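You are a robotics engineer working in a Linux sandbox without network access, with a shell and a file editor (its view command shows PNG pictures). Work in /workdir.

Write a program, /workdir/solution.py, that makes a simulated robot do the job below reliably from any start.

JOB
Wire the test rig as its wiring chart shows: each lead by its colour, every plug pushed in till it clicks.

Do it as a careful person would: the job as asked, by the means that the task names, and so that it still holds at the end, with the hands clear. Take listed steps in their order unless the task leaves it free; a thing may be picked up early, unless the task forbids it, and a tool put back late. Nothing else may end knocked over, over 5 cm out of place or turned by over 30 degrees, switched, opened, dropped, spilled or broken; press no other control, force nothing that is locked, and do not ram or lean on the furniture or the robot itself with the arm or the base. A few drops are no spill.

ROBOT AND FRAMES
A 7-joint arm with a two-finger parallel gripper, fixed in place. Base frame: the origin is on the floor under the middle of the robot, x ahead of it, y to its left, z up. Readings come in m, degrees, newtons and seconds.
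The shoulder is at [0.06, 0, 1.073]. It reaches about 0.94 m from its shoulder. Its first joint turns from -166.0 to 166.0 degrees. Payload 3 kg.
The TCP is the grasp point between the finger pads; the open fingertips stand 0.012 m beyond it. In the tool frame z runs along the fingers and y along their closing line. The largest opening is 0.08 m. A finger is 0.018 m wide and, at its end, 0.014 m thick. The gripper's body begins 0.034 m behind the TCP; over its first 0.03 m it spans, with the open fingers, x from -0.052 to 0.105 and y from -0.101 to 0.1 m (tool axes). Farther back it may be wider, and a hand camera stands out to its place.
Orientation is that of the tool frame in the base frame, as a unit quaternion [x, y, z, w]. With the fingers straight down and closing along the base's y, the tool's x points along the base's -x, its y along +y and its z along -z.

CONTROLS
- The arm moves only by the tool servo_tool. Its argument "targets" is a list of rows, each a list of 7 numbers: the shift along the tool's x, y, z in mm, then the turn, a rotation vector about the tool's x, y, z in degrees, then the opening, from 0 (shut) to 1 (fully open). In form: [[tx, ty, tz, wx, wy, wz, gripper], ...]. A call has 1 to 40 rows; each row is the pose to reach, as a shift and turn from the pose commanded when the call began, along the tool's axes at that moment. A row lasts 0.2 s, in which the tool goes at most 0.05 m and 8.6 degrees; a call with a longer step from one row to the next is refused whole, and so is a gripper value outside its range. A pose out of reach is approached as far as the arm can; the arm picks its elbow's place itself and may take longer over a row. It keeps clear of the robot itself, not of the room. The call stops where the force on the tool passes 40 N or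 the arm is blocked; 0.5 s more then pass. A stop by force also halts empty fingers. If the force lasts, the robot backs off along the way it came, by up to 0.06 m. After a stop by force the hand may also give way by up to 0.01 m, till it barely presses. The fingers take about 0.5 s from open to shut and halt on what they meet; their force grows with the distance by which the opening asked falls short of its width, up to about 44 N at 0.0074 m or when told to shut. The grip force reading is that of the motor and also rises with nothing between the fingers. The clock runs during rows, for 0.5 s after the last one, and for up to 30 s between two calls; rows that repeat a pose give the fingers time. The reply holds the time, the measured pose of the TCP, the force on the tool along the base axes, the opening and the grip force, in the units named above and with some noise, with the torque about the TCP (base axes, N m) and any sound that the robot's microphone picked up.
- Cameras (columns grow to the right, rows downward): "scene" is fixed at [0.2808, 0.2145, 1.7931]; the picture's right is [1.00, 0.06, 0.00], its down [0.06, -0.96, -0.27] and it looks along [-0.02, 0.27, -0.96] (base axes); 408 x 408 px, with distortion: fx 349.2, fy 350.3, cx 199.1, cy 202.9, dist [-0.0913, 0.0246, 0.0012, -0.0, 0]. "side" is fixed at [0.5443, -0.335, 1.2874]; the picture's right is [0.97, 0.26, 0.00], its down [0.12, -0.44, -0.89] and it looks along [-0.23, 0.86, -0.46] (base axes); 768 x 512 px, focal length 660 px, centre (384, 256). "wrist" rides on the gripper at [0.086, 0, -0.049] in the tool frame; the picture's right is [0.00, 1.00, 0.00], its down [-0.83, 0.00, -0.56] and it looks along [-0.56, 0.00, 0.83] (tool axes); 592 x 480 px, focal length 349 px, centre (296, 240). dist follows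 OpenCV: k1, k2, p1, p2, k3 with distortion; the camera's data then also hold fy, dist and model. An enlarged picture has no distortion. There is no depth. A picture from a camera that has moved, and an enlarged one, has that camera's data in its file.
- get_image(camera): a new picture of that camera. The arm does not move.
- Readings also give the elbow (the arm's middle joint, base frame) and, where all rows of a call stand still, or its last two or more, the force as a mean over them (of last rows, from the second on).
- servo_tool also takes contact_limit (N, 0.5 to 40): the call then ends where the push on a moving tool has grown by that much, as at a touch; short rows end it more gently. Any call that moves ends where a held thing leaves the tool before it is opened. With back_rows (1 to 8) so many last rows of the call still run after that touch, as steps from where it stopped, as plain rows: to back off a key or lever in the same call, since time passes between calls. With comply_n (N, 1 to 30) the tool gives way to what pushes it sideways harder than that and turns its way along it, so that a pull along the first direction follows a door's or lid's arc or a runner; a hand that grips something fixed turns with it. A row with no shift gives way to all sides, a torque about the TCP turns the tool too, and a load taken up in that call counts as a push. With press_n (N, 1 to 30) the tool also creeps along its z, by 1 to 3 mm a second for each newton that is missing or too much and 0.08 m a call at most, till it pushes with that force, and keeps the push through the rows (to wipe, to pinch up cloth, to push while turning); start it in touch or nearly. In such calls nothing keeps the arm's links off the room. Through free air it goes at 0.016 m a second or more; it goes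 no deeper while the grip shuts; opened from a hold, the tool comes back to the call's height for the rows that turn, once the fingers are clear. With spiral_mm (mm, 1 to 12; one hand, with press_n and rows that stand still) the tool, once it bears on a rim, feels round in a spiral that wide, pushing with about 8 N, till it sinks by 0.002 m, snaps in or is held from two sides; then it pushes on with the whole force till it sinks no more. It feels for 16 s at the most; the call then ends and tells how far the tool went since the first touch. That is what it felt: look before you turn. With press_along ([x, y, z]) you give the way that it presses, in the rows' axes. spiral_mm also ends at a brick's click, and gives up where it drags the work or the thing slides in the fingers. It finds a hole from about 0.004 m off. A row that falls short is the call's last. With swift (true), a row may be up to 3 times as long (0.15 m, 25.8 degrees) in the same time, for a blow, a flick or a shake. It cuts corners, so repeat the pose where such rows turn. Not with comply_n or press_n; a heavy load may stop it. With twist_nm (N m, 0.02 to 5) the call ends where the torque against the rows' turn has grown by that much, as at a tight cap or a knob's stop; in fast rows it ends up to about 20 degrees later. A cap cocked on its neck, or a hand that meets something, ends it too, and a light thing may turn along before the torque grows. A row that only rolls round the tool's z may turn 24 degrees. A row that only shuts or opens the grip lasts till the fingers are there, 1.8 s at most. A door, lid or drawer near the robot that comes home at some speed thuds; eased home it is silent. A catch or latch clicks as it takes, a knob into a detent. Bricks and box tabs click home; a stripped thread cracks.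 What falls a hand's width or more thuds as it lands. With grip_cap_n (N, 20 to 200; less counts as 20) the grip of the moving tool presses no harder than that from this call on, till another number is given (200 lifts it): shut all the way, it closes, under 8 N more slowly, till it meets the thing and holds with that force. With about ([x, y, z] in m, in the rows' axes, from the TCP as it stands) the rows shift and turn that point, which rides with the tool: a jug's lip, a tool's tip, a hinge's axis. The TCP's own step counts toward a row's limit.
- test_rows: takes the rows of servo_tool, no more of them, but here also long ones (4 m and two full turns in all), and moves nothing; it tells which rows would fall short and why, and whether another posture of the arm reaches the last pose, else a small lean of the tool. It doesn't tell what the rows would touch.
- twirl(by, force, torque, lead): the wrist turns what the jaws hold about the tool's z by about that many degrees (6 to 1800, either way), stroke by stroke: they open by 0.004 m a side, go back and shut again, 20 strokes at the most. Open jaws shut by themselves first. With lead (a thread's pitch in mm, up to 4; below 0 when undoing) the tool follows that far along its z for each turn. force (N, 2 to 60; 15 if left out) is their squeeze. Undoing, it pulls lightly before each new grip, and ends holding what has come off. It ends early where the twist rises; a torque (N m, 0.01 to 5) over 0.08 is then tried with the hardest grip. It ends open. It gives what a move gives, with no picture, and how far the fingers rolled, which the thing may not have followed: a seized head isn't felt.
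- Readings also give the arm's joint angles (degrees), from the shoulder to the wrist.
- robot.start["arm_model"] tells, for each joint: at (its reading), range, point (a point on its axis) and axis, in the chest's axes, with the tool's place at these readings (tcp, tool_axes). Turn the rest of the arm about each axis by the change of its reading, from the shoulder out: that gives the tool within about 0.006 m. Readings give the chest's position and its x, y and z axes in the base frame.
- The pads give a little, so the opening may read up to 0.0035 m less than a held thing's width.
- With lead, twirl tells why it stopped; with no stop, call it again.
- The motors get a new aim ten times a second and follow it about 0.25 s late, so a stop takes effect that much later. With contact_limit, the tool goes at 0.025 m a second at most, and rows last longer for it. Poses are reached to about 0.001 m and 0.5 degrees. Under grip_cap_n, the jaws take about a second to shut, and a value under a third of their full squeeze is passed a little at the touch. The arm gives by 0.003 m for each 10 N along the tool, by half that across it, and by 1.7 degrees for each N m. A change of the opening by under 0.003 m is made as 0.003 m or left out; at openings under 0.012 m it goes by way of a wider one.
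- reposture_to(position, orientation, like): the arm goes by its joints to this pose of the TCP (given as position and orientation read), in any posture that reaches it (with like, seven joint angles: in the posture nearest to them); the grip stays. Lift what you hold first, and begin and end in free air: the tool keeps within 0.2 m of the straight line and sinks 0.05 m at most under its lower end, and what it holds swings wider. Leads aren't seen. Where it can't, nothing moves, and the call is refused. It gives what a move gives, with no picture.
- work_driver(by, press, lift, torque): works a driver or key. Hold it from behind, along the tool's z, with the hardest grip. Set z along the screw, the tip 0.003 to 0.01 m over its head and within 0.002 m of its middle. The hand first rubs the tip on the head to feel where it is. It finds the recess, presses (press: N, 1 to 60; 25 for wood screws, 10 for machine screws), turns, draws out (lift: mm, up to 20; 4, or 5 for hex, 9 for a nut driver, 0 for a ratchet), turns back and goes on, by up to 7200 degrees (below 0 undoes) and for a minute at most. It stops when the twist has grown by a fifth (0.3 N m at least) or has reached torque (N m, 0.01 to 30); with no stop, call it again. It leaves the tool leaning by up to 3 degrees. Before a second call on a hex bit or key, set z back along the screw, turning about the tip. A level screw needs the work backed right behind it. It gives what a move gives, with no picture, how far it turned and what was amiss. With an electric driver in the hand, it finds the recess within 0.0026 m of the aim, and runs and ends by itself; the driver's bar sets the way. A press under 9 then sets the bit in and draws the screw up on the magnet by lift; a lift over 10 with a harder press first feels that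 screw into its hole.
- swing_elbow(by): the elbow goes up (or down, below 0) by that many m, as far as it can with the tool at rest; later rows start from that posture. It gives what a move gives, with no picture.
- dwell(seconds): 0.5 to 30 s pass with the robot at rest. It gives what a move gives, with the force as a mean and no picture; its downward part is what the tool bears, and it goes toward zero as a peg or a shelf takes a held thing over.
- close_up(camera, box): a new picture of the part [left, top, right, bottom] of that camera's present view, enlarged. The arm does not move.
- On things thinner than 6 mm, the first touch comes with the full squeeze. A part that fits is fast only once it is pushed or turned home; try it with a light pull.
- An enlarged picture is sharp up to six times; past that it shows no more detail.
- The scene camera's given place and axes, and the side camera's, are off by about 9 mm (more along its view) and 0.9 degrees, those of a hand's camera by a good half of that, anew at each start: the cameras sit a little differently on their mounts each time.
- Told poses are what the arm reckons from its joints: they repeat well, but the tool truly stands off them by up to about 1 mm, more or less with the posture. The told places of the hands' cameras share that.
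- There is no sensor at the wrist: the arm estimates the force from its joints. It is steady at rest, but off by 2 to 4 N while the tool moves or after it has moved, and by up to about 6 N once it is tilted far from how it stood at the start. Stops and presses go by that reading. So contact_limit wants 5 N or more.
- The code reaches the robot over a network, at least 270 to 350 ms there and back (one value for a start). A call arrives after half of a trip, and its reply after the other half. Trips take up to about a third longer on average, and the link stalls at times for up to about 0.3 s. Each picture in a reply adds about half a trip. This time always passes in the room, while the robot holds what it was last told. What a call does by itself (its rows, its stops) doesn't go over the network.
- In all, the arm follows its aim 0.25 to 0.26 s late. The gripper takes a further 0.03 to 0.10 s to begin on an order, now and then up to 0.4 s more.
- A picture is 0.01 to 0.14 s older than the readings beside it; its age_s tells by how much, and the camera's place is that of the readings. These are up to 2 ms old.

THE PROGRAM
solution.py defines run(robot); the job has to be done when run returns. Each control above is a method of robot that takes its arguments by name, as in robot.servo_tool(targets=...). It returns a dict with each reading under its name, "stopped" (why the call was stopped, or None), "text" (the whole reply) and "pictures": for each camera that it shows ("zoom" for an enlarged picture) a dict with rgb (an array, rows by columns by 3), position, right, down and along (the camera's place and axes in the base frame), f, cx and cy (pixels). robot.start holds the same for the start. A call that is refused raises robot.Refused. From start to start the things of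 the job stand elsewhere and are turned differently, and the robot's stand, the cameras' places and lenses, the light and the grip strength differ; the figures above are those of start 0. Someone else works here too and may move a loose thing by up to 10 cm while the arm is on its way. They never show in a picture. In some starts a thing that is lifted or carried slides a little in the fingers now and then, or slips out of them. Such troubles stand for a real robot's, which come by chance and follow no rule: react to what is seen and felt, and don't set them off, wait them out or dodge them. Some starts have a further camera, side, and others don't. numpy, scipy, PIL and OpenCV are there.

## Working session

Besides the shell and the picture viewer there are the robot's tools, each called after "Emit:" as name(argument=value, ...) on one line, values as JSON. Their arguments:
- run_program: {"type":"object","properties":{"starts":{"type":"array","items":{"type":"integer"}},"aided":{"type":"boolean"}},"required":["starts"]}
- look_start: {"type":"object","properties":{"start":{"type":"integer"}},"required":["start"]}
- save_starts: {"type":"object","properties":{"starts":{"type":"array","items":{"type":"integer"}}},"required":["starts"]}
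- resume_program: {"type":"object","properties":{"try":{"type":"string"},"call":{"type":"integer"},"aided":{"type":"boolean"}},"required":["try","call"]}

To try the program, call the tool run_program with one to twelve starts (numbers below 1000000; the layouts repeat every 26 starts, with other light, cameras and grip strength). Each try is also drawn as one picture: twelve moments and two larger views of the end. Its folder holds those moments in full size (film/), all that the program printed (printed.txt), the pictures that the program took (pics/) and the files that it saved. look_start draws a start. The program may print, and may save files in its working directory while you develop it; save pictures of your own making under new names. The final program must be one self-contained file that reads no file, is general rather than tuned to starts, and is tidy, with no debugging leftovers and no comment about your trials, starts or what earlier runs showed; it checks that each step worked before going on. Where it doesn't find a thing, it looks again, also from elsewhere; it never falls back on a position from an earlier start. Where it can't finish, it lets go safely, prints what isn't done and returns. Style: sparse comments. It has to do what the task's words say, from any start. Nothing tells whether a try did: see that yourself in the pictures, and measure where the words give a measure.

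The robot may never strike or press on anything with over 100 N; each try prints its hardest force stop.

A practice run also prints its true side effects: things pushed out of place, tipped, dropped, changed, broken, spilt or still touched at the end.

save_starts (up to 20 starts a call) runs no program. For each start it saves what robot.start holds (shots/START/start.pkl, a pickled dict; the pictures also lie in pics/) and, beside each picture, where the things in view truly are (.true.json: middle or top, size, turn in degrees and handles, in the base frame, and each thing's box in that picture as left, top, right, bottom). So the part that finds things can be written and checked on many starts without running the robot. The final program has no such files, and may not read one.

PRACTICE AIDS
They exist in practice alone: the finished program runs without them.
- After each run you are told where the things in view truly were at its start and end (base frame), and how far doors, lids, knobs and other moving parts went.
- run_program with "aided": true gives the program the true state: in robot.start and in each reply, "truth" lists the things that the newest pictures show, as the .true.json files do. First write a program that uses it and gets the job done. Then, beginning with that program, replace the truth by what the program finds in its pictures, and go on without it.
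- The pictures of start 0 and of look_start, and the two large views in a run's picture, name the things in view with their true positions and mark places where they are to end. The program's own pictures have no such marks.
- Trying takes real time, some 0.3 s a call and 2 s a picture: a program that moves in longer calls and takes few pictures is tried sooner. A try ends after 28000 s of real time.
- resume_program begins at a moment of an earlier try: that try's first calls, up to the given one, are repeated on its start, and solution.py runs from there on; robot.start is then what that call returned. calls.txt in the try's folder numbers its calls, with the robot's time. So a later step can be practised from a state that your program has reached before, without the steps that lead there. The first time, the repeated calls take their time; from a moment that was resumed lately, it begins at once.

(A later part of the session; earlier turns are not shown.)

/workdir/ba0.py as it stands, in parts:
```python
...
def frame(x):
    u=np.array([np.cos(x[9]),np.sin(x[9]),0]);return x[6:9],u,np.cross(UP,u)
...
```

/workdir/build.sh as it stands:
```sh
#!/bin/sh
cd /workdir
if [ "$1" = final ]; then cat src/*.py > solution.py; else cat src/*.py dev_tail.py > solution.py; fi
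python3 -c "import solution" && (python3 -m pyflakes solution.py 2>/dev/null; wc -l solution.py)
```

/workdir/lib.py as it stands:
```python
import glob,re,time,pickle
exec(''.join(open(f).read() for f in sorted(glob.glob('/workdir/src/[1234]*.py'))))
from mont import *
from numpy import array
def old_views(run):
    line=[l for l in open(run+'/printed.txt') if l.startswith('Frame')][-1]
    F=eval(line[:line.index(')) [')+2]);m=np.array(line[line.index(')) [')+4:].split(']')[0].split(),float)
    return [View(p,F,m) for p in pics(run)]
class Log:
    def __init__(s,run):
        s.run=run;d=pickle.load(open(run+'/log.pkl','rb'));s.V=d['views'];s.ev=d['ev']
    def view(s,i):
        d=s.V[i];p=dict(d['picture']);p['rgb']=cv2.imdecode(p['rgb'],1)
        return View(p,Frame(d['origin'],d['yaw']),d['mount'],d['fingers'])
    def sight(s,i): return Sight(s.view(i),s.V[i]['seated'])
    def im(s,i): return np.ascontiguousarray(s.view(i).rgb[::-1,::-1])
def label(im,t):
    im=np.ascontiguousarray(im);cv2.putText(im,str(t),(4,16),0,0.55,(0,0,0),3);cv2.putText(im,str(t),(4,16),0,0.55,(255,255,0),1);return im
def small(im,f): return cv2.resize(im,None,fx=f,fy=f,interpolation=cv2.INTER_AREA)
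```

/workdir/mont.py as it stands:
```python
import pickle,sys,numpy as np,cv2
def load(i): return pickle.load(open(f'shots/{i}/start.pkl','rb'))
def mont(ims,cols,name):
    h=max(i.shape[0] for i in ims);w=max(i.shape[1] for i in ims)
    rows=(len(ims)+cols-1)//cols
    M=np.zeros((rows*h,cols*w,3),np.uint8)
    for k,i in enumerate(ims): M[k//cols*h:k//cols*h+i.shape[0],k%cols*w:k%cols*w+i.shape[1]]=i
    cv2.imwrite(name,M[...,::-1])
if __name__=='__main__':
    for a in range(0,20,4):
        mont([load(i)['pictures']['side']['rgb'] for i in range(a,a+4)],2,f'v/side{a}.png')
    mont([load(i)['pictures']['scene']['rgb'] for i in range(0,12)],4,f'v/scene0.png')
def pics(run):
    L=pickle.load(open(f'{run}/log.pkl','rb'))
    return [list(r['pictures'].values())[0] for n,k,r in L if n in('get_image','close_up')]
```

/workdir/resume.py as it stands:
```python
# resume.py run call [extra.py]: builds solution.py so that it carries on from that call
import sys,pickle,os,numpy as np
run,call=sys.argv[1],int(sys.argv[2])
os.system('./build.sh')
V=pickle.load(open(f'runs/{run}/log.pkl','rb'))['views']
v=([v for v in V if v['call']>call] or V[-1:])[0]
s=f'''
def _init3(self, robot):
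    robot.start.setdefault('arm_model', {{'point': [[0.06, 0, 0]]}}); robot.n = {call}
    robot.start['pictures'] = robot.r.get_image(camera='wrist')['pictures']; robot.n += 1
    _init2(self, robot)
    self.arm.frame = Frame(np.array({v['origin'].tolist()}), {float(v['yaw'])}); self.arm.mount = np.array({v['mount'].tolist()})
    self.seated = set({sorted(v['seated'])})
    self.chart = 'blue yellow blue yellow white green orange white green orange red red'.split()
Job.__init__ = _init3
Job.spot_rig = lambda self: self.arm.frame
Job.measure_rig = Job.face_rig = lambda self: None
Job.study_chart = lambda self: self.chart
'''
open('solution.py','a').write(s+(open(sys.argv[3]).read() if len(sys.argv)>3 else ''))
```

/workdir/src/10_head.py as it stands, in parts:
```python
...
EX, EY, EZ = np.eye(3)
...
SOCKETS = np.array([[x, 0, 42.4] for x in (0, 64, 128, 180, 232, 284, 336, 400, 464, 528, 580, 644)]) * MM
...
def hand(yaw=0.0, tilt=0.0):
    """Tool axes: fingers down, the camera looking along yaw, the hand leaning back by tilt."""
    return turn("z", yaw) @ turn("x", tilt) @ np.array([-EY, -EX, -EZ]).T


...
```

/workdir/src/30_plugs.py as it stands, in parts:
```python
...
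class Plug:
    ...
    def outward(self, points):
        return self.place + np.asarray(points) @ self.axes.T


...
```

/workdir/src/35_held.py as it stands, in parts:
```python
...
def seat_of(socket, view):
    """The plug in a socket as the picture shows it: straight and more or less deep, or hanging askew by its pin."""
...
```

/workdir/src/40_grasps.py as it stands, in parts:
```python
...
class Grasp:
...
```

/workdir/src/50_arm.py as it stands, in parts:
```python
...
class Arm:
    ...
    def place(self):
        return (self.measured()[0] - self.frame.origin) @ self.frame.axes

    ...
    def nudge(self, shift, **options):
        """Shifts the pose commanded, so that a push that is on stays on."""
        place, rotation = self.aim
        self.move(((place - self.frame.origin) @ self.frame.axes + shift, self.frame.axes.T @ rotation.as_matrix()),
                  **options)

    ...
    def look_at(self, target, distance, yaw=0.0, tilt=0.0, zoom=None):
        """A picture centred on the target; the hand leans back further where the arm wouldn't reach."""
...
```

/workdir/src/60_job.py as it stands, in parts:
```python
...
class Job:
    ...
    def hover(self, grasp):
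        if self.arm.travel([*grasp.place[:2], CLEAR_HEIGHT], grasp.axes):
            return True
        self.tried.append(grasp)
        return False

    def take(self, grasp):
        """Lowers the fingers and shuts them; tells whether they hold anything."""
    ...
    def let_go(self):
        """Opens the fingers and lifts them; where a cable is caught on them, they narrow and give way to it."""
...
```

Emit:
run_program(starts=[227,228,229,230,231,232,233,235,236,238,244,247])

```text
start 227: the program ran to its end; ended at 823 s after 386 calls; force stops 0; side effects: none; picture: runs/022_start227/film.png
truly, at the start (base frame, m): blue lead middle [-0.029, 0.627, 0.741]; blue plug middle [0.051, 0.689, 0.746], turned -67.0 degrees; blue plug middle [0.071, 0.641, 0.746], turned -67.0 degrees; yellow lead middle [0.137, 0.632, 0.743]; yellow plug middle [0.169, 0.73, 0.746], turned -32.0 degrees; yellow plug middle [0.213, 0.703, 0.746], turned -32.0 degrees; white lead middle [0.268, 0.455, 0.743]; white plug middle [0.268, 0.557, 0.746], turned -15.0 degrees; white plug middle [0.318, 0.544, 0.746], turned -15.0 degrees; green lead middle [0.354, 0.35, 0.743]; green plug middle [0.355, 0.45, 0.746], turned -17.0 degrees; green plug middle [0.406, 0.436, 0.746], turned -15.0 degrees; orange lead middle [0.355, 0.279, 0.746]; orange plug middle [0.435, 0.351, 0.747], turned -55.0 degrees; orange plug middle [0.43, 0.322, 0.746], turned -45.0 degrees; red lead middle [0.418, 0.234, 0.743]
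truly, at the end (base frame, m): blue lead middle [0.139, 0.691, 0.764]; blue plug middle [0.16, 0.802, 0.782], turned -45.0 degrees; blue plug middle [0.251, 0.712, 0.782], turned -46.0 degrees; yellow lead middle [0.18, 0.65, 0.761]; yellow plug middle [0.207, 0.759, 0.782], turned -45.0 degrees; yellow plug middle [0.289, 0.677, 0.782], turned -45.0 degrees; white lead middle [0.321, 0.516, 0.761]; white plug middle [0.326, 0.64, 0.782], turned -45.0 degrees; white plug middle [0.445, 0.521, 0.782], turned -45.0 degrees; green lead middle [0.364, 0.474, 0.763]; green plug middle [0.361, 0.601, 0.782], turned -45.0 degrees; green plug middle [0.488, 0.474, 0.782], turned -45.0 degrees; orange lead middle [0.404, 0.435, 0.765]; orange plug middle [0.398, 0.565, 0.782], turned -45.0 degrees; orange plug middle [0.534, 0.429, 0.782], turned -45.0 degrees; red lead middle [0.526, 0.303, 0.762]
seated 12 tows {} fails cpu 79 real 904

start 228: the program ran to its end; ended at 774 s after 366 calls; force stops 0; side effects: none; picture: runs/022_start228/film.png
truly, at the start (base frame, m): blue lead middle [0.031, 0.657, 0.743]; blue plug middle [0.057, 0.755, 0.746], turned -30.0 degrees; blue plug middle [0.102, 0.729, 0.746], turned -30.0 degrees; yellow lead middle [0.112, 0.586, 0.743]; yellow plug middle [0.184, 0.66, 0.746], turned -59.0 degrees; yellow plug middle [0.211, 0.615, 0.746], turned -59.0 degrees; white lead middle [0.231, 0.477, 0.743]; white plug middle [0.247, 0.578, 0.746], turned -24.0 degrees; white plug middle [0.295, 0.558, 0.746], turned -24.0 degrees; green lead middle [0.34, 0.421, 0.743]; green plug middle [0.411, 0.492, 0.746], turned -60.0 degrees; green plug middle [0.437, 0.447, 0.746], turned -60.0 degrees; orange lead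 middle [0.36, 0.299, 0.743]; orange plug middle [0.422, 0.379, 0.746], turned -53.0 degrees; orange plug middle [0.454, 0.337, 0.746], turned -53.0 degrees; red lead middle [0.536, 0.229, 0.743]
truly, at the end (base frame, m): blue lead middle [0.139, 0.691, 0.764]; blue plug middle [0.16, 0.802, 0.782], turned -46.0 degrees; blue plug middle [0.251, 0.712, 0.782], turned -46.0 degrees; yellow lead middle [0.18, 0.65, 0.761]; yellow plug middle [0.207, 0.759, 0.782], turned -45.0 degrees; yellow plug middle [0.289, 0.677, 0.782], turned -45.0 degrees; white lead middle [0.32, 0.515, 0.763]; white plug middle [0.326, 0.64, 0.782], turned -45.0 degrees; white plug middle [0.445, 0.521, 0.782], turned -45.0 degrees; green lead middle [0.378, 0.467, 0.762]; green plug middle [0.361, 0.601, 0.782], turned -45.0 degrees; green plug middle [0.489, 0.474, 0.782], turned -45.0 degrees; orange lead middle [0.398, 0.447, 0.764]; orange plug middle [0.398, 0.565, 0.782], turned -45.0 degrees; orange plug middle [0.534, 0.429, 0.782], turned -45.0 degrees; red lead middle [0.526, 0.303, 0.762]
seated 12 tows {} fails cpu 77 real 851

start 229: the program ran to its end; ended at 1312 s after 621 calls; force stops 0; side effects: none; picture: runs/022_start229/film.png
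truly, at the start (base frame, m): blue lead middle [0.464, 0.508, 0.744]; blue plug middle [0.547, 0.567, 0.746], turned -70.0 degrees; blue plug middle [0.563, 0.518, 0.747], turned -70.0 degrees; yellow lead middle [0.532, 0.527, 0.75]; yellow plug middle [0.586, 0.469, 0.748], turned 63.0 degrees; yellow plug middle [0.576, 0.432, 0.747], turned 13.0 degrees; white lead middle [0.493, 0.276, 0.744]; white plug middle [0.569, 0.345, 0.746], turned -62.0 degrees; white plug middle [0.593, 0.299, 0.746], turned -62.0 degrees; green lead middle [0.439, 0.249, 0.743]; green plug middle [0.538, 0.228, 0.747], turned -117.0 degrees; green plug middle [0.514, 0.182, 0.746], turned -117.0 degrees; orange lead middle [0.466, 0.077, 0.743]; orange plug middle [0.567, 0.083, 0.746], turned -102.0 degrees; orange plug middle [0.556, 0.032, 0.746], turned -102.0 degrees; red lead middle [0.483, -0.135, 0.743]
truly, at the end (base frame, m): blue lead middle [0.539, 0.484, 0.762]; blue plug middle [0.631, 0.554, 0.782], turned -90.0 degrees; blue plug middle [0.631, 0.426, 0.782], turned -90.0 degrees; yellow lead middle [0.543, 0.446, 0.765]; yellow plug middle [0.633, 0.374, 0.782], turned 90.0 degrees; yellow plug middle [0.633, 0.49, 0.782], turned 91.0 degrees; white lead middle [0.541, 0.232, 0.761]; white plug middle [0.633, 0.322, 0.782], turned -90.0 degrees; white plug middle [0.633, 0.154, 0.782], turned -90.0 degrees; green lead middle [0.548, 0.18, 0.762]; green plug middle [0.631, 0.27, 0.782], turned -90.0 degrees; green plug middle [0.631, 0.09, 0.782], turned -91.0 degrees; orange lead middle [0.566, 0.16, 0.771]; orange plug middle [0.63, 0.218, 0.781], turned -92.0 degrees; orange plug middle [0.63, 0.027, 0.782], turned -93.0 degrees; red lead middle [0.536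, -0.058, 0.762]
seated 12 tows {} fails g5@416 g5@467 g5@486 cpu 145 real 1450

start 230: the program ran to its end; ended at 816 s after 386 calls; force stops 0; side effects: none; picture: runs/022_start230/film.png
truly, at the start (base frame, m): blue lead middle [0.48, 0.624, 0.743]; blue plug middle [0.577, 0.652, 0.746], turned -89.0 degrees; blue plug middle [0.578, 0.6, 0.746], turned -89.0 degrees; yellow lead middle [0.478, 0.482, 0.743]; yellow plug middle [0.581, 0.483, 0.746], turned -104.0 degrees; yellow plug middle [0.568, 0.433, 0.746], turned -104.0 degrees; white lead middle [0.492, 0.387, 0.743]; white plug middle [0.592, 0.364, 0.746], turned -118.0 degrees; white plug middle [0.568, 0.318, 0.746], turned -118.0 degrees; green lead middle [0.463, 0.195, 0.743]; green plug middle [0.55, 0.245, 0.746], turned -75.0 degrees; green plug middle [0.563, 0.195, 0.746], turned -75.0 degrees; orange lead middle [0.486, 0.046, 0.743]; orange plug middle [0.577, 0.09, 0.746], turned -79.0 degrees; orange plug middle [0.587, 0.038, 0.746], turned -79.0 degrees; red lead middle [0.492, -0.066, 0.743]
truly, at the end (base frame, m): blue lead middle [0.538, 0.54, 0.764]; blue plug middle [0.631, 0.604, 0.782], turned -91.0 degrees; blue plug middle [0.631, 0.476, 0.782], turned -90.0 degrees; yellow lead middle [0.537, 0.483, 0.761]; yellow plug middle [0.633, 0.54, 0.782], turned -90.0 degrees; yellow plug middle [0.633, 0.424, 0.782], turned -90.0 degrees; white lead middle [0.542, 0.286, 0.765]; white plug middle [0.633, 0.372, 0.782], turned -90.0 degrees; white plug middle [0.633, 0.204, 0.782], turned -90.0 degrees; green lead middle [0.543, 0.23, 0.761]; green plug middle [0.631, 0.32, 0.782], turned -90.0 degrees; green plug middle [0.631, 0.14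, 0.782], turned -90.0 degrees; orange lead middle [0.544, 0.172, 0.764]; orange plug middle [0.631, 0.268, 0.782], turned -90.0 degrees; orange plug middle [0.631, 0.076, 0.782], turned -90.0 degrees; red lead middle [0.536, -0.008, 0.762]
seated 12 tows {} fails cpu 74 real 849

start 231: the program ran to its end; ended at 1099 s after 524 calls; force stops 0; side effects: none; picture: runs/022_start231/film.png
truly, at the start (base frame, m): blue lead middle [-0.036, 0.738, 0.743]; blue plug middle [0.058, 0.773, 0.746], turned -84.0 degrees; blue plug middle [0.064, 0.722, 0.746], turned -84.0 degrees; yellow lead middle [0.098, 0.519, 0.743]; yellow plug middle [0.146, 0.61, 0.746], turned -42.0 degrees; yellow plug middle [0.185, 0.575, 0.746], turned -42.0 degrees; white lead middle [0.199, 0.404, 0.743]; white plug middle [0.23, 0.503, 0.746], turned -32.0 degrees; white plug middle [0.274, 0.475, 0.746], turned -32.0 degrees; green lead middle [0.331, 0.34, 0.743]; green plug middle [0.331, 0.441, 0.746], turned -16.0 degrees; green plug middle [0.381, 0.427, 0.746], turned -15.0 degrees; orange lead middle [0.384, 0.298, 0.745]; orange plug middle [0.435, 0.38, 0.747], turned -45.0 degrees; orange plug middle [0.465, 0.359, 0.746], turned -41.0 degrees; red lead middle [0.4, 0.232, 0.744]
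truly, at the end (base frame, m): blue lead middle [0.105, 0.656, 0.763]; blue plug middle [0.125, 0.767, 0.782], turned -45.0 degrees; blue plug middle [0.216, 0.677, 0.782], turned -45.0 degrees; yellow lead middle [0.145, 0.615, 0.761]; yellow plug middle [0.172, 0.723, 0.782], turned -45.0 degrees; yellow plug middle [0.254, 0.641, 0.782], turned -45.0 degrees; white lead middle [0.285, 0.481, 0.76]; white plug middle [0.291, 0.604, 0.782], turned -45.0 degrees; white plug middle [0.409, 0.486, 0.782], turned -46.0 degrees; green lead middle [0.327, 0.444, 0.764]; green plug middle [0.326, 0.566, 0.782], turned -45.0 degrees; green plug middle [0.453, 0.439, 0.782], turned -45.0 degrees; orange lead middle [0.378, 0.393, 0.764]; orange plug middle [0.363, 0.528, 0.782], turned -42.0 degrees; orange plug middle [0.498, 0.393, 0.781], turned -43.0 degrees; red lead middle [0.496, 0.263, 0.762]
seated 12 tows {} fails r10@292 r10@311 r10@331 cpu 101 real 1167

start 232: the program ran to its end; ended at 827 s after 394 calls; force stops 0; side effects: none; picture: runs/022_start232/film.png
truly, at the start (base frame, m): blue lead middle [-0.004, 0.529, 0.741]; blue plug middle [0.051, 0.614, 0.746], turned -47.0 degrees; blue plug middle [0.086, 0.575, 0.746], turned -47.0 degrees; yellow lead middle [0.126, 0.492, 0.743]; yellow plug middle [0.19, 0.573, 0.746], turned -53.0 degrees; yellow plug middle [0.221, 0.531, 0.746], turned -53.0 degrees; white lead middle [0.185, 0.417, 0.743]; white plug middle [0.255, 0.493, 0.746], turned -57.0 degrees; white plug middle [0.283, 0.449, 0.746], turned -57.0 degrees; green lead middle [0.343, 0.333, 0.743]; green plug middle [0.359, 0.433, 0.746], turned -25.0 degrees; green plug middle [0.406, 0.411, 0.746],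 turned -25.0 degrees; orange lead middle [0.37, 0.276, 0.744]; orange plug middle [0.427, 0.358, 0.747], turned -51.0 degrees; orange plug middle [0.462, 0.319, 0.746], turned -50.0 degrees; red lead middle [0.474, 0.22, 0.743]
truly, at the end (base frame, m): blue lead middle [0.139, 0.62, 0.763]; blue plug middle [0.16, 0.732, 0.782], turned -45.0 degrees; blue plug middle [0.251, 0.641, 0.782], turned -45.0 degrees; yellow lead middle [0.18, 0.579, 0.761]; yellow plug middle [0.207, 0.688, 0.782], turned -45.0 degrees; yellow plug middle [0.289, 0.606, 0.782], turned -45.0 degrees; white lead middle [0.318, 0.446, 0.765]; white plug middle [0.326, 0.569, 0.782], turned -45.0 degrees; white plug middle [0.445, 0.45, 0.782], turned -45.0 degrees; green lead middle [0.363, 0.405, 0.761]; green plug middle [0.361, 0.531, 0.782], turned -45.0 degrees; green plug middle [0.488, 0.404, 0.782], turned -46.0 degrees; orange lead middle [0.404, 0.367, 0.764]; orange plug middle [0.398, 0.494, 0.782], turned -45.0 degrees; orange plug middle [0.534, 0.358, 0.782], turned -45.0 degrees; red lead middle [0.526, 0.232, 0.761]
seated 12 tows {} fails cpu 87 real 907

start 233: the program ran to its end; ended at 797 s after 386 calls; force stops 0; side effects: none; picture: runs/022_start233/film.png
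truly, at the start (base frame, m): blue lead middle [0.479, 0.586, 0.743]; blue plug middle [0.577, 0.565, 0.746], turned -117.0 degrees; blue plug middle [0.554, 0.518, 0.746], turned -117.0 degrees; yellow lead middle [0.401, 0.395, 0.743]; yellow plug middle [0.502, 0.418, 0.746], turned -92.0 degrees; yellow plug middle [0.5, 0.366, 0.746], turned -92.0 degrees; white lead middle [0.435, 0.289, 0.743]; white plug middle [0.537, 0.301, 0.746], turned -98.0 degrees; white plug middle [0.53, 0.25, 0.746], turned -98.0 degrees; green lead middle [0.43, 0.138, 0.743]; green plug middle [0.52, 0.182, 0.746], turned -79.0 degrees; green plug middle [0.53, 0.131, 0.746], turned -79.0 degrees; orange lead middle [0.485, 0.047, 0.743]; orange plug middle [0.576, 0.09, 0.746], turned -80.0 degrees; orange plug middle [0.585, 0.038, 0.746], turned -80.0 degrees; red lead middle [0.474, -0.062, 0.743]
truly, at the end (base frame, m): blue lead middle [0.538, 0.49, 0.761]; blue plug middle [0.631, 0.554, 0.782], turned -90.0 degrees; blue plug middle [0.631, 0.426, 0.782], turned -90.0 degrees; yellow lead middle [0.537, 0.426, 0.762]; yellow plug middle [0.633, 0.49, 0.782], turned -91.0 degrees; yellow plug middle [0.633, 0.374, 0.782], turned -90.0 degrees; white lead middle [0.541, 0.241, 0.761]; white plug middle [0.633, 0.322, 0.782], turned -90.0 degrees; white plug middle [0.633, 0.154, 0.781], turned -90.0 degrees; green lead middle [0.543, 0.179, 0.76]; green plug middle [0.631, 0.27, 0.782], turned -90.0 degrees; green plug middle [0.631, 0.09, 0.782], turned -90.0 degrees; orange lead middle [0.548, 0.128, 0.766]; orange plug middle [0.631, 0.218, 0.782], turned -90.0 degrees; orange plug middle [0.631, 0.026, 0.782], turned -90.0 degrees; red lead middle [0.536, -0.058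, 0.762]
seated 12 tows {} fails cpu 76 real 870

start 235: the program ran to its end; ended at 828 s after 387 calls; force stops 0; side effects: none; picture: runs/022_start235/film.png
truly, at the start (base frame, m): blue lead middle [0.059, 0.701, 0.743]; blue plug middle [0.138, 0.764, 0.746], turned -66.0 degrees; blue plug middle [0.158, 0.716, 0.746], turned -66.0 degrees; yellow lead middle [0.186, 0.515, 0.744]; yellow plug middle [0.23, 0.609, 0.746], turned -38.0 degrees; yellow plug middle [0.269, 0.575, 0.746], turned -40.0 degrees; white lead middle [0.235, 0.453, 0.744]; white plug middle [0.308, 0.522, 0.747], turned -61.0 degrees; white plug middle [0.337, 0.479, 0.746], turned -62.0 degrees; green lead middle [0.343, 0.369, 0.743]; green plug middle [0.38, 0.462, 0.746], turned -37.0 degrees; green plug middle [0.422, 0.431, 0.746], turned -37.0 degrees; orange lead middle [0.457, 0.276, 0.743]; orange plug middle [0.498, 0.368, 0.746], turned -39.0 degrees; orange plug middle [0.539, 0.335, 0.746], turned -39.0 degrees; red lead middle [0.532, 0.172, 0.743]
truly, at the end (base frame, m): blue lead middle [0.175, 0.656, 0.764]; blue plug middle [0.196, 0.767, 0.782], turned -46.0 degrees; blue plug middle [0.286, 0.677, 0.782], turned -45.0 degrees; yellow lead middle [0.222, 0.613, 0.762]; yellow plug middle [0.243, 0.723, 0.782], turned -45.0 degrees; yellow plug middle [0.325, 0.641, 0.782], turned -45.0 degrees; white lead middle [0.353, 0.484, 0.762]; white plug middle [0.361, 0.604, 0.782], turned -45.0 degrees; white plug middle [0.48, 0.486, 0.782], turned -45.0 degrees; green lead middle [0.399, 0.44, 0.76]; green plug middle [0.397, 0.566, 0.782], turned -45.0 degrees; green plug middle [0.524, 0.439, 0.782], turned -46.0 degrees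; orange lead middle [0.44, 0.4, 0.765]; orange plug middle [0.433, 0.529, 0.782], turned -45.0 degrees; orange plug middle [0.569, 0.394, 0.782], turned -45.0 degrees; red lead middle [0.562, 0.267, 0.762]
seated 12 tows {} fails cpu 74 real 901

start 236: the program ran to its end; ended at 900 s after 425 calls; force stops 0; side effects: none; picture: runs/022_start236/film.png
truly, at the start (base frame, m): blue lead middle [0.028, 0.596, 0.742]; blue plug middle [0.047, 0.695, 0.746], turned -26.0 degrees; blue plug middle [0.094, 0.672, 0.746], turned -26.0 degrees; yellow lead middle [0.138, 0.565, 0.743]; yellow plug middle [0.193, 0.652, 0.746], turned -47.0 degrees; yellow plug middle [0.229, 0.614, 0.746], turned -47.0 degrees; white lead middle [0.192, 0.478, 0.743]; white plug middle [0.26, 0.556, 0.746], turned -56.0 degrees; white plug middle [0.289, 0.512, 0.746], turned -56.0 degrees; green lead middle [0.3, 0.465, 0.743]; green plug middle [0.367, 0.546, 0.746], turned -62.0 degrees; green plug middle [0.392, 0.5, 0.746], turned -62.0 degrees; orange lead middle [0.416, 0.352, 0.743]; orange plug middle [0.433, 0.452, 0.746], turned -24.0 degrees; orange plug middle [0.48, 0.43, 0.746], turned -24.0 degrees; red lead middle [0.43, 0.193, 0.742]
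truly, at the end (base frame, m): blue lead middle [0.136, 0.695, 0.763]; blue plug middle [0.16, 0.802, 0.782], turned -45.0 degrees; blue plug middle [0.251, 0.712, 0.782], turned -46.0 degrees; yellow lead middle [0.18, 0.65, 0.761]; yellow plug middle [0.207, 0.759, 0.782], turned -45.0 degrees; yellow plug middle [0.289, 0.677, 0.782], turned -45.0 degrees; white lead middle [0.321, 0.515, 0.763]; white plug middle [0.326, 0.64, 0.782], turned -45.0 degrees; white plug middle [0.445, 0.521, 0.782], turned -45.0 degrees; green lead middle [0.37, 0.47, 0.762]; green plug middle [0.361, 0.601, 0.782], turned -45.0 degrees; green plug middle [0.488, 0.474, 0.782], turned -45.0 degrees; orange lead middle [0.405, 0.435, 0.763]; orange plug middle [0.398, 0.565, 0.782], turned -45.0 degrees; orange plug middle [0.534, 0.429, 0.782], turned -45.0 degrees; red lead middle [0.526, 0.303, 0.762]
seated 12 tows {} fails w4@218 cpu 88 real 975

start 238: the program ran to its end; ended at 787 s after 355 calls; force stops 0; side effects: none; picture: runs/022_start238/film.png
truly, at the start (base frame, m): blue lead middle [0.634, 0.139, 0.737]; blue plug middle [0.702, 0.065, 0.747], turned -152.0 degrees; blue plug middle [0.657, 0.041, 0.747], turned -152.0 degrees; yellow lead middle [0.681, -0.013, 0.743]; yellow plug middle [0.77, -0.074, 0.746], turned -162.0 degrees; yellow plug middle [0.72, -0.089, 0.746], turned -162.0 degrees; white lead middle [0.501, -0.178, 0.745]; white plug middle [0.603, -0.178, 0.747], turned -102.0 degrees; white plug middle [0.591, -0.231, 0.747], turned -105.0 degrees; green lead middle [0.507, -0.184, 0.744]; green plug middle [0.543, -0.285, 0.746], turned -174.0 degrees; green plug middle [0.481, -0.278, 0.747], turned -178.0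 degrees; orange lead middle [0.387, -0.297, 0.743]; orange plug middle [0.455, -0.372, 0.746], turned -153.0 degrees; orange plug middle [0.408, -0.396, 0.746], turned -153.0 degrees; red lead middle [0.221, -0.365, 0.743]
truly, at the end (base frame, m): blue lead middle [0.726, -0.033, 0.764]; blue plug middle [0.838, -0.054, 0.782], turned -135.0 degrees; blue plug middle [0.747, -0.145, 0.782], turned -135.0 degrees; yellow lead middle [0.671, -0.098, 0.762]; yellow plug middle [0.794, -0.101, 0.782], turned -135.0 degrees; yellow plug middle [0.712, -0.183, 0.782], turned -135.0 degrees; white lead middle [0.548, -0.22, 0.761]; white plug middle [0.675, -0.22, 0.782], turned -135.0 degrees; white plug middle [0.557, -0.339, 0.782], turned -135.0 degrees; green lead middle [0.509, -0.257, 0.762]; green plug middle [0.637, -0.255, 0.782], turned -134.0 degrees; green plug middle [0.51, -0.382, 0.782], turned -135.0 degrees; orange lead middle [0.472, -0.298, 0.764]; orange plug middle [0.6, -0.292, 0.782], turned -135.0 degrees; orange plug middle [0.464, -0.428, 0.782], turned -135.0 degrees; red lead middle [0.339, -0.42, 0.762]
seated 12 tows {} fails cpu 74 real 898

start 244: the program ran to its end; ended at 852 s after 409 calls; force stops 0; side effects: none; picture: runs/022_start244/film.png
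truly, at the start (base frame, m): blue lead middle [0.575, 0.483, 0.743]; blue plug middle [0.672, 0.512, 0.746], turned -88.0 degrees; blue plug middle [0.674, 0.46, 0.746], turned -88.0 degrees; yellow lead middle [0.544, 0.399, 0.743]; yellow plug middle [0.652, 0.411, 0.746], turned -93.0 degrees; yellow plug middle [0.634, 0.373, 0.746], turned -90.0 degrees; white lead middle [0.584, 0.304, 0.743]; white plug middle [0.688, 0.309, 0.746], turned -100.0 degrees; white plug middle [0.675, 0.259, 0.746], turned -102.0 degrees; green lead middle [0.535, 0.136, 0.743]; green plug middle [0.628, 0.175, 0.746], turned -82.0 degrees; green plug middle [0.635, 0.123, 0.746], turned -82.0 degrees; orange lead middle [0.566, -0.014, 0.744]; orange plug middle [0.665, 0.034, 0.746], turned -73.0 degrees; orange plug middle [0.657, -0.023, 0.747], turned -76.0 degrees; red lead middle [0.58, -0.094, 0.744]
truly, at the end (base frame, m): blue lead middle [0.638, 0.436, 0.761]; blue plug middle [0.731, 0.504, 0.782], turned -90.0 degrees; blue plug middle [0.731, 0.376, 0.782], turned -90.0 degrees; yellow lead middle [0.637, 0.383, 0.762]; yellow plug middle [0.733, 0.44, 0.782], turned -90.0 degrees; yellow plug middle [0.733, 0.324, 0.782], turned -90.0 degrees; white lead middle [0.641, 0.189, 0.764]; white plug middle [0.733, 0.272, 0.782], turned -90.0 degrees; white plug middle [0.733, 0.104, 0.782], turned -90.0 degrees; green lead middle [0.644, 0.131, 0.76]; green plug middle [0.731, 0.22, 0.782], turned -89.0 degrees; green plug middle [0.731, 0.04, 0.782], turned -90.0 degrees; orange lead middle [0.649, 0.057, 0.764]; orange plug middle [0.731, 0.168, 0.782], turned -90.0 degrees; orange plug middle [0.731, -0.024, 0.782], turned -90.0 degrees; red lead middle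 [0.643, -0.08, 0.768]
seated 12 tows {} fails cpu 78 real 946

start 247: the program ran to its end; ended at 1052 s after 486 calls; force stops 0; side effects: none; picture: runs/022_start247/film.png
truly, at the start (base frame, m): blue lead middle [0.385, 0.468, 0.743]; blue plug middle [0.486, 0.487, 0.746], turned -94.0 degrees; blue plug middle [0.479, 0.433, 0.747], turned -95.0 degrees; yellow lead middle [0.475, 0.425, 0.743]; yellow plug middle [0.576, 0.443, 0.746], turned -95.0 degrees; yellow plug middle [0.572, 0.391, 0.746], turned -95.0 degrees; white lead middle [0.477, 0.279, 0.743]; white plug middle [0.56, 0.34, 0.746], turned -68.0 degrees; white plug middle [0.579, 0.292, 0.746], turned -68.0 degrees; green lead middle [0.491, 0.179, 0.744]; green plug middle [0.581, 0.223, 0.746], turned -78.0 degrees; green plug middle [0.592, 0.172, 0.746], turned -81.0 degrees; orange lead middle [0.497, 0.096, 0.744]; orange plug middle [0.597, 0.095, 0.747], turned -107.0 degrees; orange plug middle [0.585, 0.043, 0.746], turned -105.0 degrees; red lead middle [0.441, -0.06, 0.743]
truly, at the end (base frame, m): blue lead middle [0.537, 0.49, 0.763]; blue plug middle [0.631, 0.554, 0.782], turned -90.0 degrees; blue plug middle [0.631, 0.426, 0.782], turned -90.0 degrees; yellow lead middle [0.537, 0.433, 0.761]; yellow plug middle [0.633, 0.49, 0.782], turned -90.0 degrees; yellow plug middle [0.633, 0.374, 0.782], turned -90.0 degrees; white lead middle [0.543, 0.235, 0.764]; white plug middle [0.633, 0.322, 0.782], turned -90.0 degrees; white plug middle [0.633, 0.154, 0.782], turned -90.0 degrees; green lead middle [0.543, 0.18, 0.76]; green plug middle [0.631, 0.27, 0.782], turned -89.0 degrees; green plug middle [0.631, 0.09, 0.782], turned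 -91.0 degrees; orange lead middle [0.55, 0.129, 0.766]; orange plug middle [0.631, 0.218, 0.782], turned -90.0 degrees; orange plug middle [0.631, 0.026, 0.781], turned -90.0 degrees; red lead middle [0.536, -0.058, 0.762]
seated 12 tows {} fails o9@179 o6@193 o9@249 cpu 115 real 1122
```

```bash
cd /workdir; python3 t12.py 022 | grep -E "start(229|231|247)" | cut -c10-140; for s in 229 231 247; do grep -E "pop|stopped" runs/022_start$s/trace.txt | grep -v -E "feel_table|insert" | cut -c1-90 | sed 's/, / /g'; echo; done; python3 - <<'E'
from lib import *
ims=[]
for s in (229,231):
    A=Log(f'runs/022_start{s}')
    z=[i for i,v in enumerate(A.V) if v['box']][-2:]
    ims+=[label(A.im(i),f'{s} v{i}') for i in z+[len(A.V)-1]]
mont(ims,3,'v/a.png')
E
```

```text
229 @112 k4 plug [215 -75 7] y51 cost 0.3 ok 1 TOW off 45 by [-35 -46] => [193 -120 8] y47 dir 0.1
229 @208 k8 plug [412 -152 8] y-52 cost 0.6 ok 1 TOW off 52 by [42 -62] => [420 -223 7] y-94 dir 1.0
229 @229 k3 plug [84 -61 8] y-29 cost 2.4 ok 1 TOW off 98 by [36 -62] => [89 -115 9] y-8 TOW 3.0
229 @248 k3 plug [89 -115 9] y-8 cost 3.0 ok 1 TOW off 110 by [15 54] => [74 -65 11] y6 dir 4.6
229 @268 k3 plug [74 -65 11] y6 cost 4.6 ok 1
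229 @291 k1 plug [242 -71 12] y-76 cost 3.0 ok 1 TOW off 30 by [15 -101] => [252 -158 11] y-111 TOW 0.5
229 @308 k1 plug [252 -158 11] y-111 cost 0.5 ok 1 TOW off 0 by [-30 -37] => [227 -187 13] y-109 dir 1.5
229 @325 k1 plug [227 -187 13] y-109 cost 1.5 ok 1
229 @353 k5 plug [392 -130 8] y-76 cost 4.6 ok 1 TOW off 32 by [31 -73] => [391 -125 8] y-60 TOW 1.8
229 @374 k5 plug [391 -125 8] y-60 cost 1.8 ok 1 TOW off 38 by [48 -89] => [395 -125 8] y-61 TOW 1.1
229 @395 k5 plug [395 -125 8] y-61 cost 1.1 ok 1 TOW off 51 by [44 -97] => [397 -128 8] y-61 TOW 1.9
229 @416 k5 plug [397 -128 8] y-61 cost 1.9 ok 0 TOW off 63 by [45 -89] => [400 -125 7] y-53 TOW 7.1
229 @440 k8 plug [420 -223 7] y-94 cost 1.0 ok 1
229 @467 k5 plug [400 -125 7] y-53 cost 7.1 ok 0 TOW off 51 by [20 -87] => [426 -99 9] y-52 dir 5.7
229 @486 k5 plug [426 -99 9] y-52 cost 5.7 ok 0
229 @507 k5 plug [298 -68 10] y38 cost 2.4 ok 1
229 @556 k2 plug [58 -68 9] y3 cost 1.5 ok 1 TOW off 94 by [55 -7] => [135 -125 9] y-66 TOW 0.9
229 @573 k2 plug [135 -125 9] y-66 cost 0.9 ok 1 TOW off 92 by [79 13] => [139 -99 8] y-48 dir 1.5
229 @590 k2 plug [139 -99 8] y-48 cost 1.5 ok 1
231 @105 k5 plug [367 -89 8] y29 cost 0.8 ok 1 TOW off 60 by [-29 -97] => [363 -206 7] y64 dir 0.0
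231 @149 k9 plug [529 -62 7] y4 cost 1.2 ok 1
231 @174 k6 plug [490 -41 7] y-20 cost 1.6 ok 1 TOW off 107 by [36 -72] => [463 -127 7] y46 dir 0.1
231 @240 k10 plug [547 -64 11] y-40 cost 4.6 ok 1 TOW off 51 by [62 -9] => [541 -50 12] y-12 TOW 4.4
231 @257 k10 plug [541 -50 12] y-12 cost 4.4 ok 1 TOW off 58 by [57 -11] => [555 -54 12] y-30 TOW 2.6
231 @275 k10 plug [555 -54 12] y-30 cost 2.6 ok 1 TOW off 58 by [59 -13] => [558 -53 11] y-32 TOW 2.0
231 @292 k10 plug [558 -53 11] y-32 cost 2.0 ok 0 TOW off 57 by [60 -14] => [557 -52 12] y-31 TOW 1.5
231 @311 k10 plug [557 -52 12] y-31 cost 1.5 ok 0 TOW off 98 by [82 -15] => [519 -99 9] y49 TOW 0.5
231 @331 k10 plug [519 -99 9] y49 cost 0.5 ok 0 TOW off 31 by [21 -62] => [547 -159 10] y54 dir 0.0
231 @433 k2 plug [-11 -90 6] y-39 cost 0.3 ok 1 TOW off 45 by [44 -25] => [5 -103 7] y-13 dir 0.0
231 @475 k0 plug [-36 -63 7] y45 cost 0.4 ok 1 TOW off 59 by [-43 -41] => [-55 -124 7] y65 dir 0.0
247 @140 k6 plug [524 -38 9] y-39 cost 3.4 ok 1 TOW off 59 by [-25 -159] => [513 -176 7] y-52 TOW 1.3
247 @160 k9 plug [513 -216 8] y-111 cost 0.5 ok 1 TOW off 0 by [30 21] => [539 -195 8] y-78 dir 0.7
247 @179 k9 plug [539 -195 8] y-78 cost 0.7 ok 0
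247 @193 k6 plug [513 -176 7] y-52 cost 1.3 ok 0 TOW off 45 by [20 8] => [531 -98 11] y-111 TOW 1.0
247 @211 k9 plug [539 -195 7] y-78 cost 1.1 ok 1 TOW off 0 by [75 0] => [532 -188 7] y-66 dir 0.1
247 @230 k6 plug [531 -98 11] y-111 cost 1.0 ok 1 TOW off 21 by [-13 -65] => [519 -146 8] y-71 dir 0.6
247 @249 k9 plug [532 -188 7] y-66 cost 0.1 ok 0
247 @341 k7 plug [265 -55 8] y8 cost 1.1 ok 1 TOW off 66 by [6 -111] => [315 -187 8] y-66 dir 0.0
   260 t558 take [80.6 -224.4 14.4] F [0.6 -1.5 -1.3] w 15.6  stopped in row 7: the fo
   304 t654 connect [228.5 -180.2 19.2] F [0.0 -1.9 1.2] w 2.3  stopped in row 13: the
   321 t688 connect [222.0 -194.3 16.3] F [-0.4 0.6 -2.9] w 12.2  stopped in row 13: t
   366 t786 connect [368.1 -148.9 21.3] F [0.2 3.1 -0.8] w 3.2  stopped in row 5: the 
   387 t826 connect [363.7 -152.7 19.6] F [-0.0 3.4 -0.6] w 3.0  stopped in row 3: the
   408 t866 connect [354.9 -157.7 21.1] F [0.2 1.5 -0.9] w 3.5  stopped in row 3: the 
   430 t911 connect [344.2 -162.6 21.4] F [-0.6 4.7 -0.3] w 3.5  stopped in row 3: the
   500 t1068 carry [291.9 -71.0 71.9] F [4.3 1.1 -1.9] w 12.6  stopped in row 12: the 
   501 t1071 lay_down [293.4 -72.3 37.8] F [1.9 0.0 0.4] w 12.6  stopped in row 4: the

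   253 t552 connect [544.2 -104.4 27.5] F [-1.2 0.1 0.6] w 3.2  stopped in row 5: the 
   270 t583 connect [543.5 -106.7 32.7] F [-1.4 0.7 -0.1] w 3.2  stopped in row 2: the
   288 t618 connect [541.8 -105.8 33.4] F [-1.0 1.7 -0.7] w 3.5  stopped in row 3: the
   305 t649 connect [545.0 -102.8 32.4] F [-1.5 1.6 1.2] w 3.2  stopped in row 3: the 

   117 t246 take [385.0 -40.5 17.1] F [-2.4 -0.6 0.5] w 25.6  stopped in row 6: the fo
   280 t609 carry [514.9 -147.4 17.7] F [-1.5 -0.4 1.2] w 12.8  stopped in row 2: the 
   305 t668 carry [496.7 -186.8 18.1] F [-1.9 1.0 -0.8] w 12.0  stopped in row 2: the 
   443 t957 carry [123.5 -155.9 18.2] F [0.8 3.7 -1.0] w 12.0  stopped in row 2: the f
```

View /workdir/v/a.png

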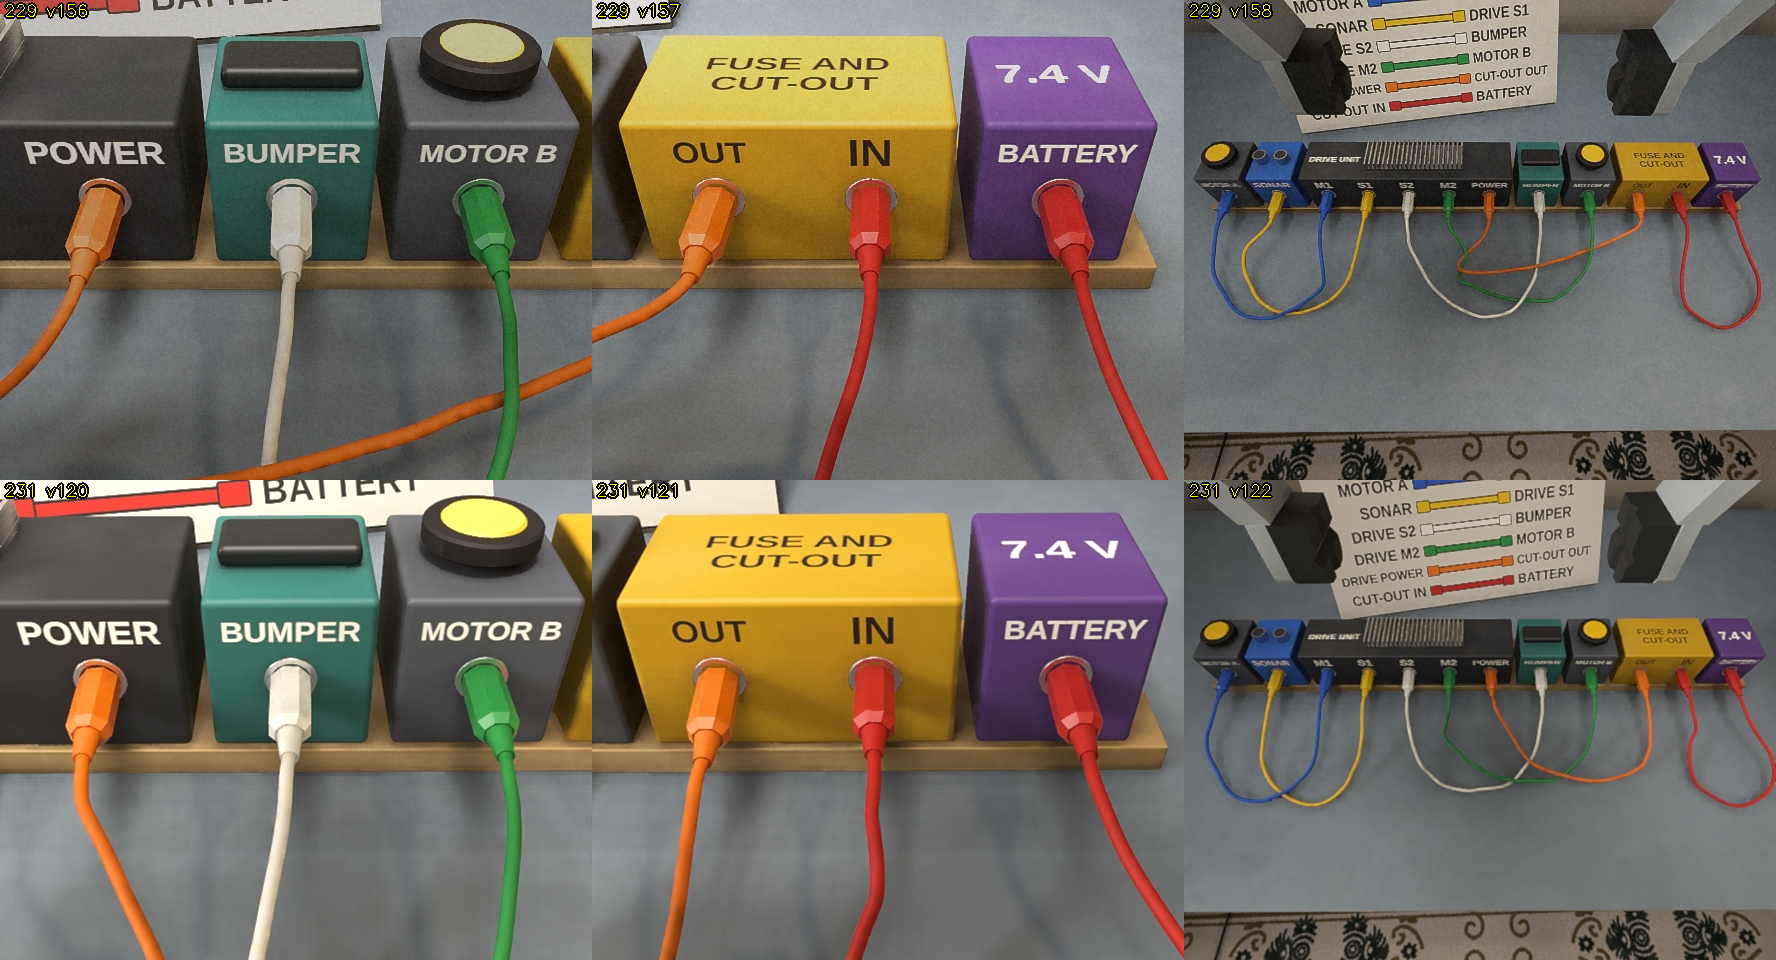

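```bash
cd /workdir && python3 - <<'E'
from lib import *
for r in sorted(glob.glob('runs/022_*')+['runs/017_start117']):
    L=Log(r);d={}
    for e in L.ev:
        if e[0]=='seat_of' and e[3][1]['score']>0.3: d[e[2][0]]=e[3][1]['place'][1]*1000+14
    print(r[-3:],' '.join(f'{d.get(k,9):5.1f}' for k in range(12)))
E
cat > x_creep.py <<'E'

def _wire(self):
    arm, k = self.arm, 8
    def report(tag):
        view = arm.look_at(SOCKETS[k] - 0.02 * EY, 0.22, 0, 14, zoom=290)
        p = seat_of(k, view)
        T = [(np.array(t.get('middle', t.get('top'))) - arm.frame.origin) @ arm.frame.axes for t in _rec.last['truth'] if 'green plug' in str(t)] if isinstance(_rec.last['truth'], list) else []
        print(tag, 'seen', round(p.place[1] * 1000 + 14, 2), round(p.score, 2), 'true', [round(t[1] * 1000 + 14, 2) for t in T if abs(t[0] - SOCKETS[k, 0]) < 0.01])
        return p
    def grab(p):
        axes = hand(0, 18)
        g = Grasp(p.outward(-0.003 * EY) - 0.006 * axes[:, 2], 0, 18, 0.032, 0)
        self.hover(g); self.take(g)
    def steps(n, d):
        y0, out = arm.place[1], []
        for _ in range(n):
            arm.nudge(d * EY, hold=2)
            f = np.array(arm.reply.get('mean force', arm.reply['ft_force'])) @ arm.frame.axes
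            out.append(f"{(arm.place[1] - y0) * 1000:.1f}:{f[1]:.0f}{arm.reply.get('heard') or ''}")
        print('  ', *out)
    p = report('start')
    for n in (3, 3, 3, 3, 3):
        grab(p); steps(n, -0.0005); self.let_go(); p = report('pulled')
    grab(p); steps(16, 0.0005); self.let_go(); p = report('pushed')
Job.wire = _wire
E
python3 resume.py 020_start218 172 x_creep.py
```

```text
117   9.0   9.0   9.0   9.0   9.0   9.0   9.0   9.0   9.0   9.0   9.0   9.0
227   0.2   0.0   0.2   0.0   0.2   0.2   0.5   0.5   0.2   0.2   0.2   0.2
228   0.2  -0.8  -0.2   0.0   0.2   0.8   0.2   0.5   0.2   0.0   0.0   0.2
229   1.0   0.5   0.8   0.2   0.0   0.8  -1.0   0.0   0.5  -0.8   0.2   0.2
230  -0.5  -1.2  -1.0  -1.0  -1.0  -0.2   0.8   0.5   0.5   0.0   0.0   0.8
231   0.2  -0.5  -0.5  -0.5  -0.5  -0.2   0.0   0.0   0.0  -1.8   0.5  -0.2
232  -0.8  -0.2   0.2  -1.0  -0.5  -0.2  -0.8  -0.5  -0.2  -1.2  -1.5  -0.8
233   0.2  -0.5   0.2  -0.8  -0.5  -0.5   0.5  -1.0   0.2   0.2   0.0   0.8
235   1.2  -0.2   0.2   0.0   0.2   0.2   0.8   0.8   0.8   0.2   0.5   0.2
236   1.5   1.8   2.2  -0.2   0.2   0.0   0.2  -0.2   0.5   0.0   0.0   0.8
238   0.2   0.2   0.5   0.5   0.5   0.2   0.5   0.2   0.2  -0.2   0.0   0.2
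244  -0.8  -0.2   0.2   0.0   0.0   0.2   0.5   0.2   0.5   0.5   0.2   0.5
247   0.8   0.2   0.5   0.0   0.2   0.0   0.0   0.0  -0.8  -1.0   0.0   0.2
1446 solution.py
```

Emit:
resume_program(try="020_start218", call=172, aided=true)

```text
start 218: the program ran to its end; ended at 390 s after 3 calls; force stops 0; side effects: none; picture: runs/023_start218/film.png
truly, at the start (base frame, m): blue lead middle [0.575, 0.483, 0.743]; blue plug middle [0.672, 0.512, 0.746], turned -88.0 degrees; blue plug middle [0.674, 0.46, 0.746], turned -88.0 degrees; yellow lead middle [0.544, 0.399, 0.743]; yellow plug middle [0.652, 0.411, 0.746], turned -93.0 degrees; yellow plug middle [0.634, 0.373, 0.746], turned -90.0 degrees; white lead middle [0.584, 0.304, 0.743]; white plug middle [0.688, 0.309, 0.746], turned -100.0 degrees; white plug middle [0.675, 0.259, 0.746], turned -102.0 degrees; green lead middle [0.535, 0.136, 0.743]; green plug middle [0.628, 0.175, 0.746], turned -82.0 degrees; green plug middle [0.635, 0.123, 0.746], turned -82.0 degrees; orange lead middle [0.566, -0.014, 0.744]; orange plug middle [0.665, 0.034, 0.746], turned -73.0 degrees; orange plug middle [0.657, -0.023, 0.747], turned -76.0 degrees; red lead middle [0.58, -0.094, 0.744]
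truly, at the end (base frame, m): blue lead middle [0.575, 0.483, 0.743]; blue plug middle [0.672, 0.512, 0.746], turned -88.0 degrees; blue plug middle [0.674, 0.46, 0.746], turned -88.0 degrees; yellow lead middle [0.544, 0.399, 0.743]; yellow plug middle [0.652, 0.411, 0.746], turned -93.0 degrees; yellow plug middle [0.634, 0.373, 0.746], turned -90.0 degrees; white lead middle [0.584, 0.304, 0.743]; white plug middle [0.688, 0.309, 0.746], turned -100.0 degrees; white plug middle [0.675, 0.259, 0.746], turned -102.0 degrees; green lead middle [0.644, 0.13, 0.76]; green plug middle [0.731, 0.22, 0.782], turned -90.0 degrees; green plug middle [0.731, 0.04, 0.782], turned -90.0 degrees; orange lead middle [0.648, 0.07, 0.762]; orange plug middle [0.731, 0.168, 0.782], turned -90.0 degrees; orange plug middle [0.731, -0.024, 0.782], turned -90.0 degrees; red lead middle [0.631, -0.073, 0.763]
Traceback (most recent call last):
  File "solution.py", line 1441, in run
    _run(_rec)
    ~~~~^^^^^^
  File "solution.py", line 1357, in run
    job.wire()
    ~~~~~~~~^^
  File "solution.py", line 1479, in _wire
    p = report('start')
  File "solution.py", line 1465, in report
    T = [(np.array(t.get('middle', t.get('top'))) - arm.frame.origin) @ arm.frame.axes for t in _rec.last['truth'] if 'green plug' in str(t)] if isinstance(_rec.last['truth'], list) else []
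          ~~~~~~~~~~~~~~~~~~~~~~~~~~~~~~~~~~~~~~~~^~~~~~~~~~~~~~~~~~
TypeError: unsupported operand type(s) for -: 'NoneType' and 'float'

seated 5 tows {} fails cpu 1 real 2
```

```bash
cd /workdir && python3 - <<'E'
from lib import *
L=Log('runs/023_start218');print([t for t in L.V[-1]['truth'] if 'green' in str(t)][-1])
E
```

```text
{'name': 'green plug', 'centre': [0.731, 0.04, 0.782], 'size': [0.013, 0.013, 0.048], 'yaw': -90.0, 'tilt': 90, 'foot_top_z': [0.775, 0.789]}
```

```bash
cd /workdir && sed -i "s/t.get('middle', t.get('top'))/t['centre']/" x_creep.py && python3 resume.py 020_start218 172 x_creep.py
```

```text
1446 solution.py
```

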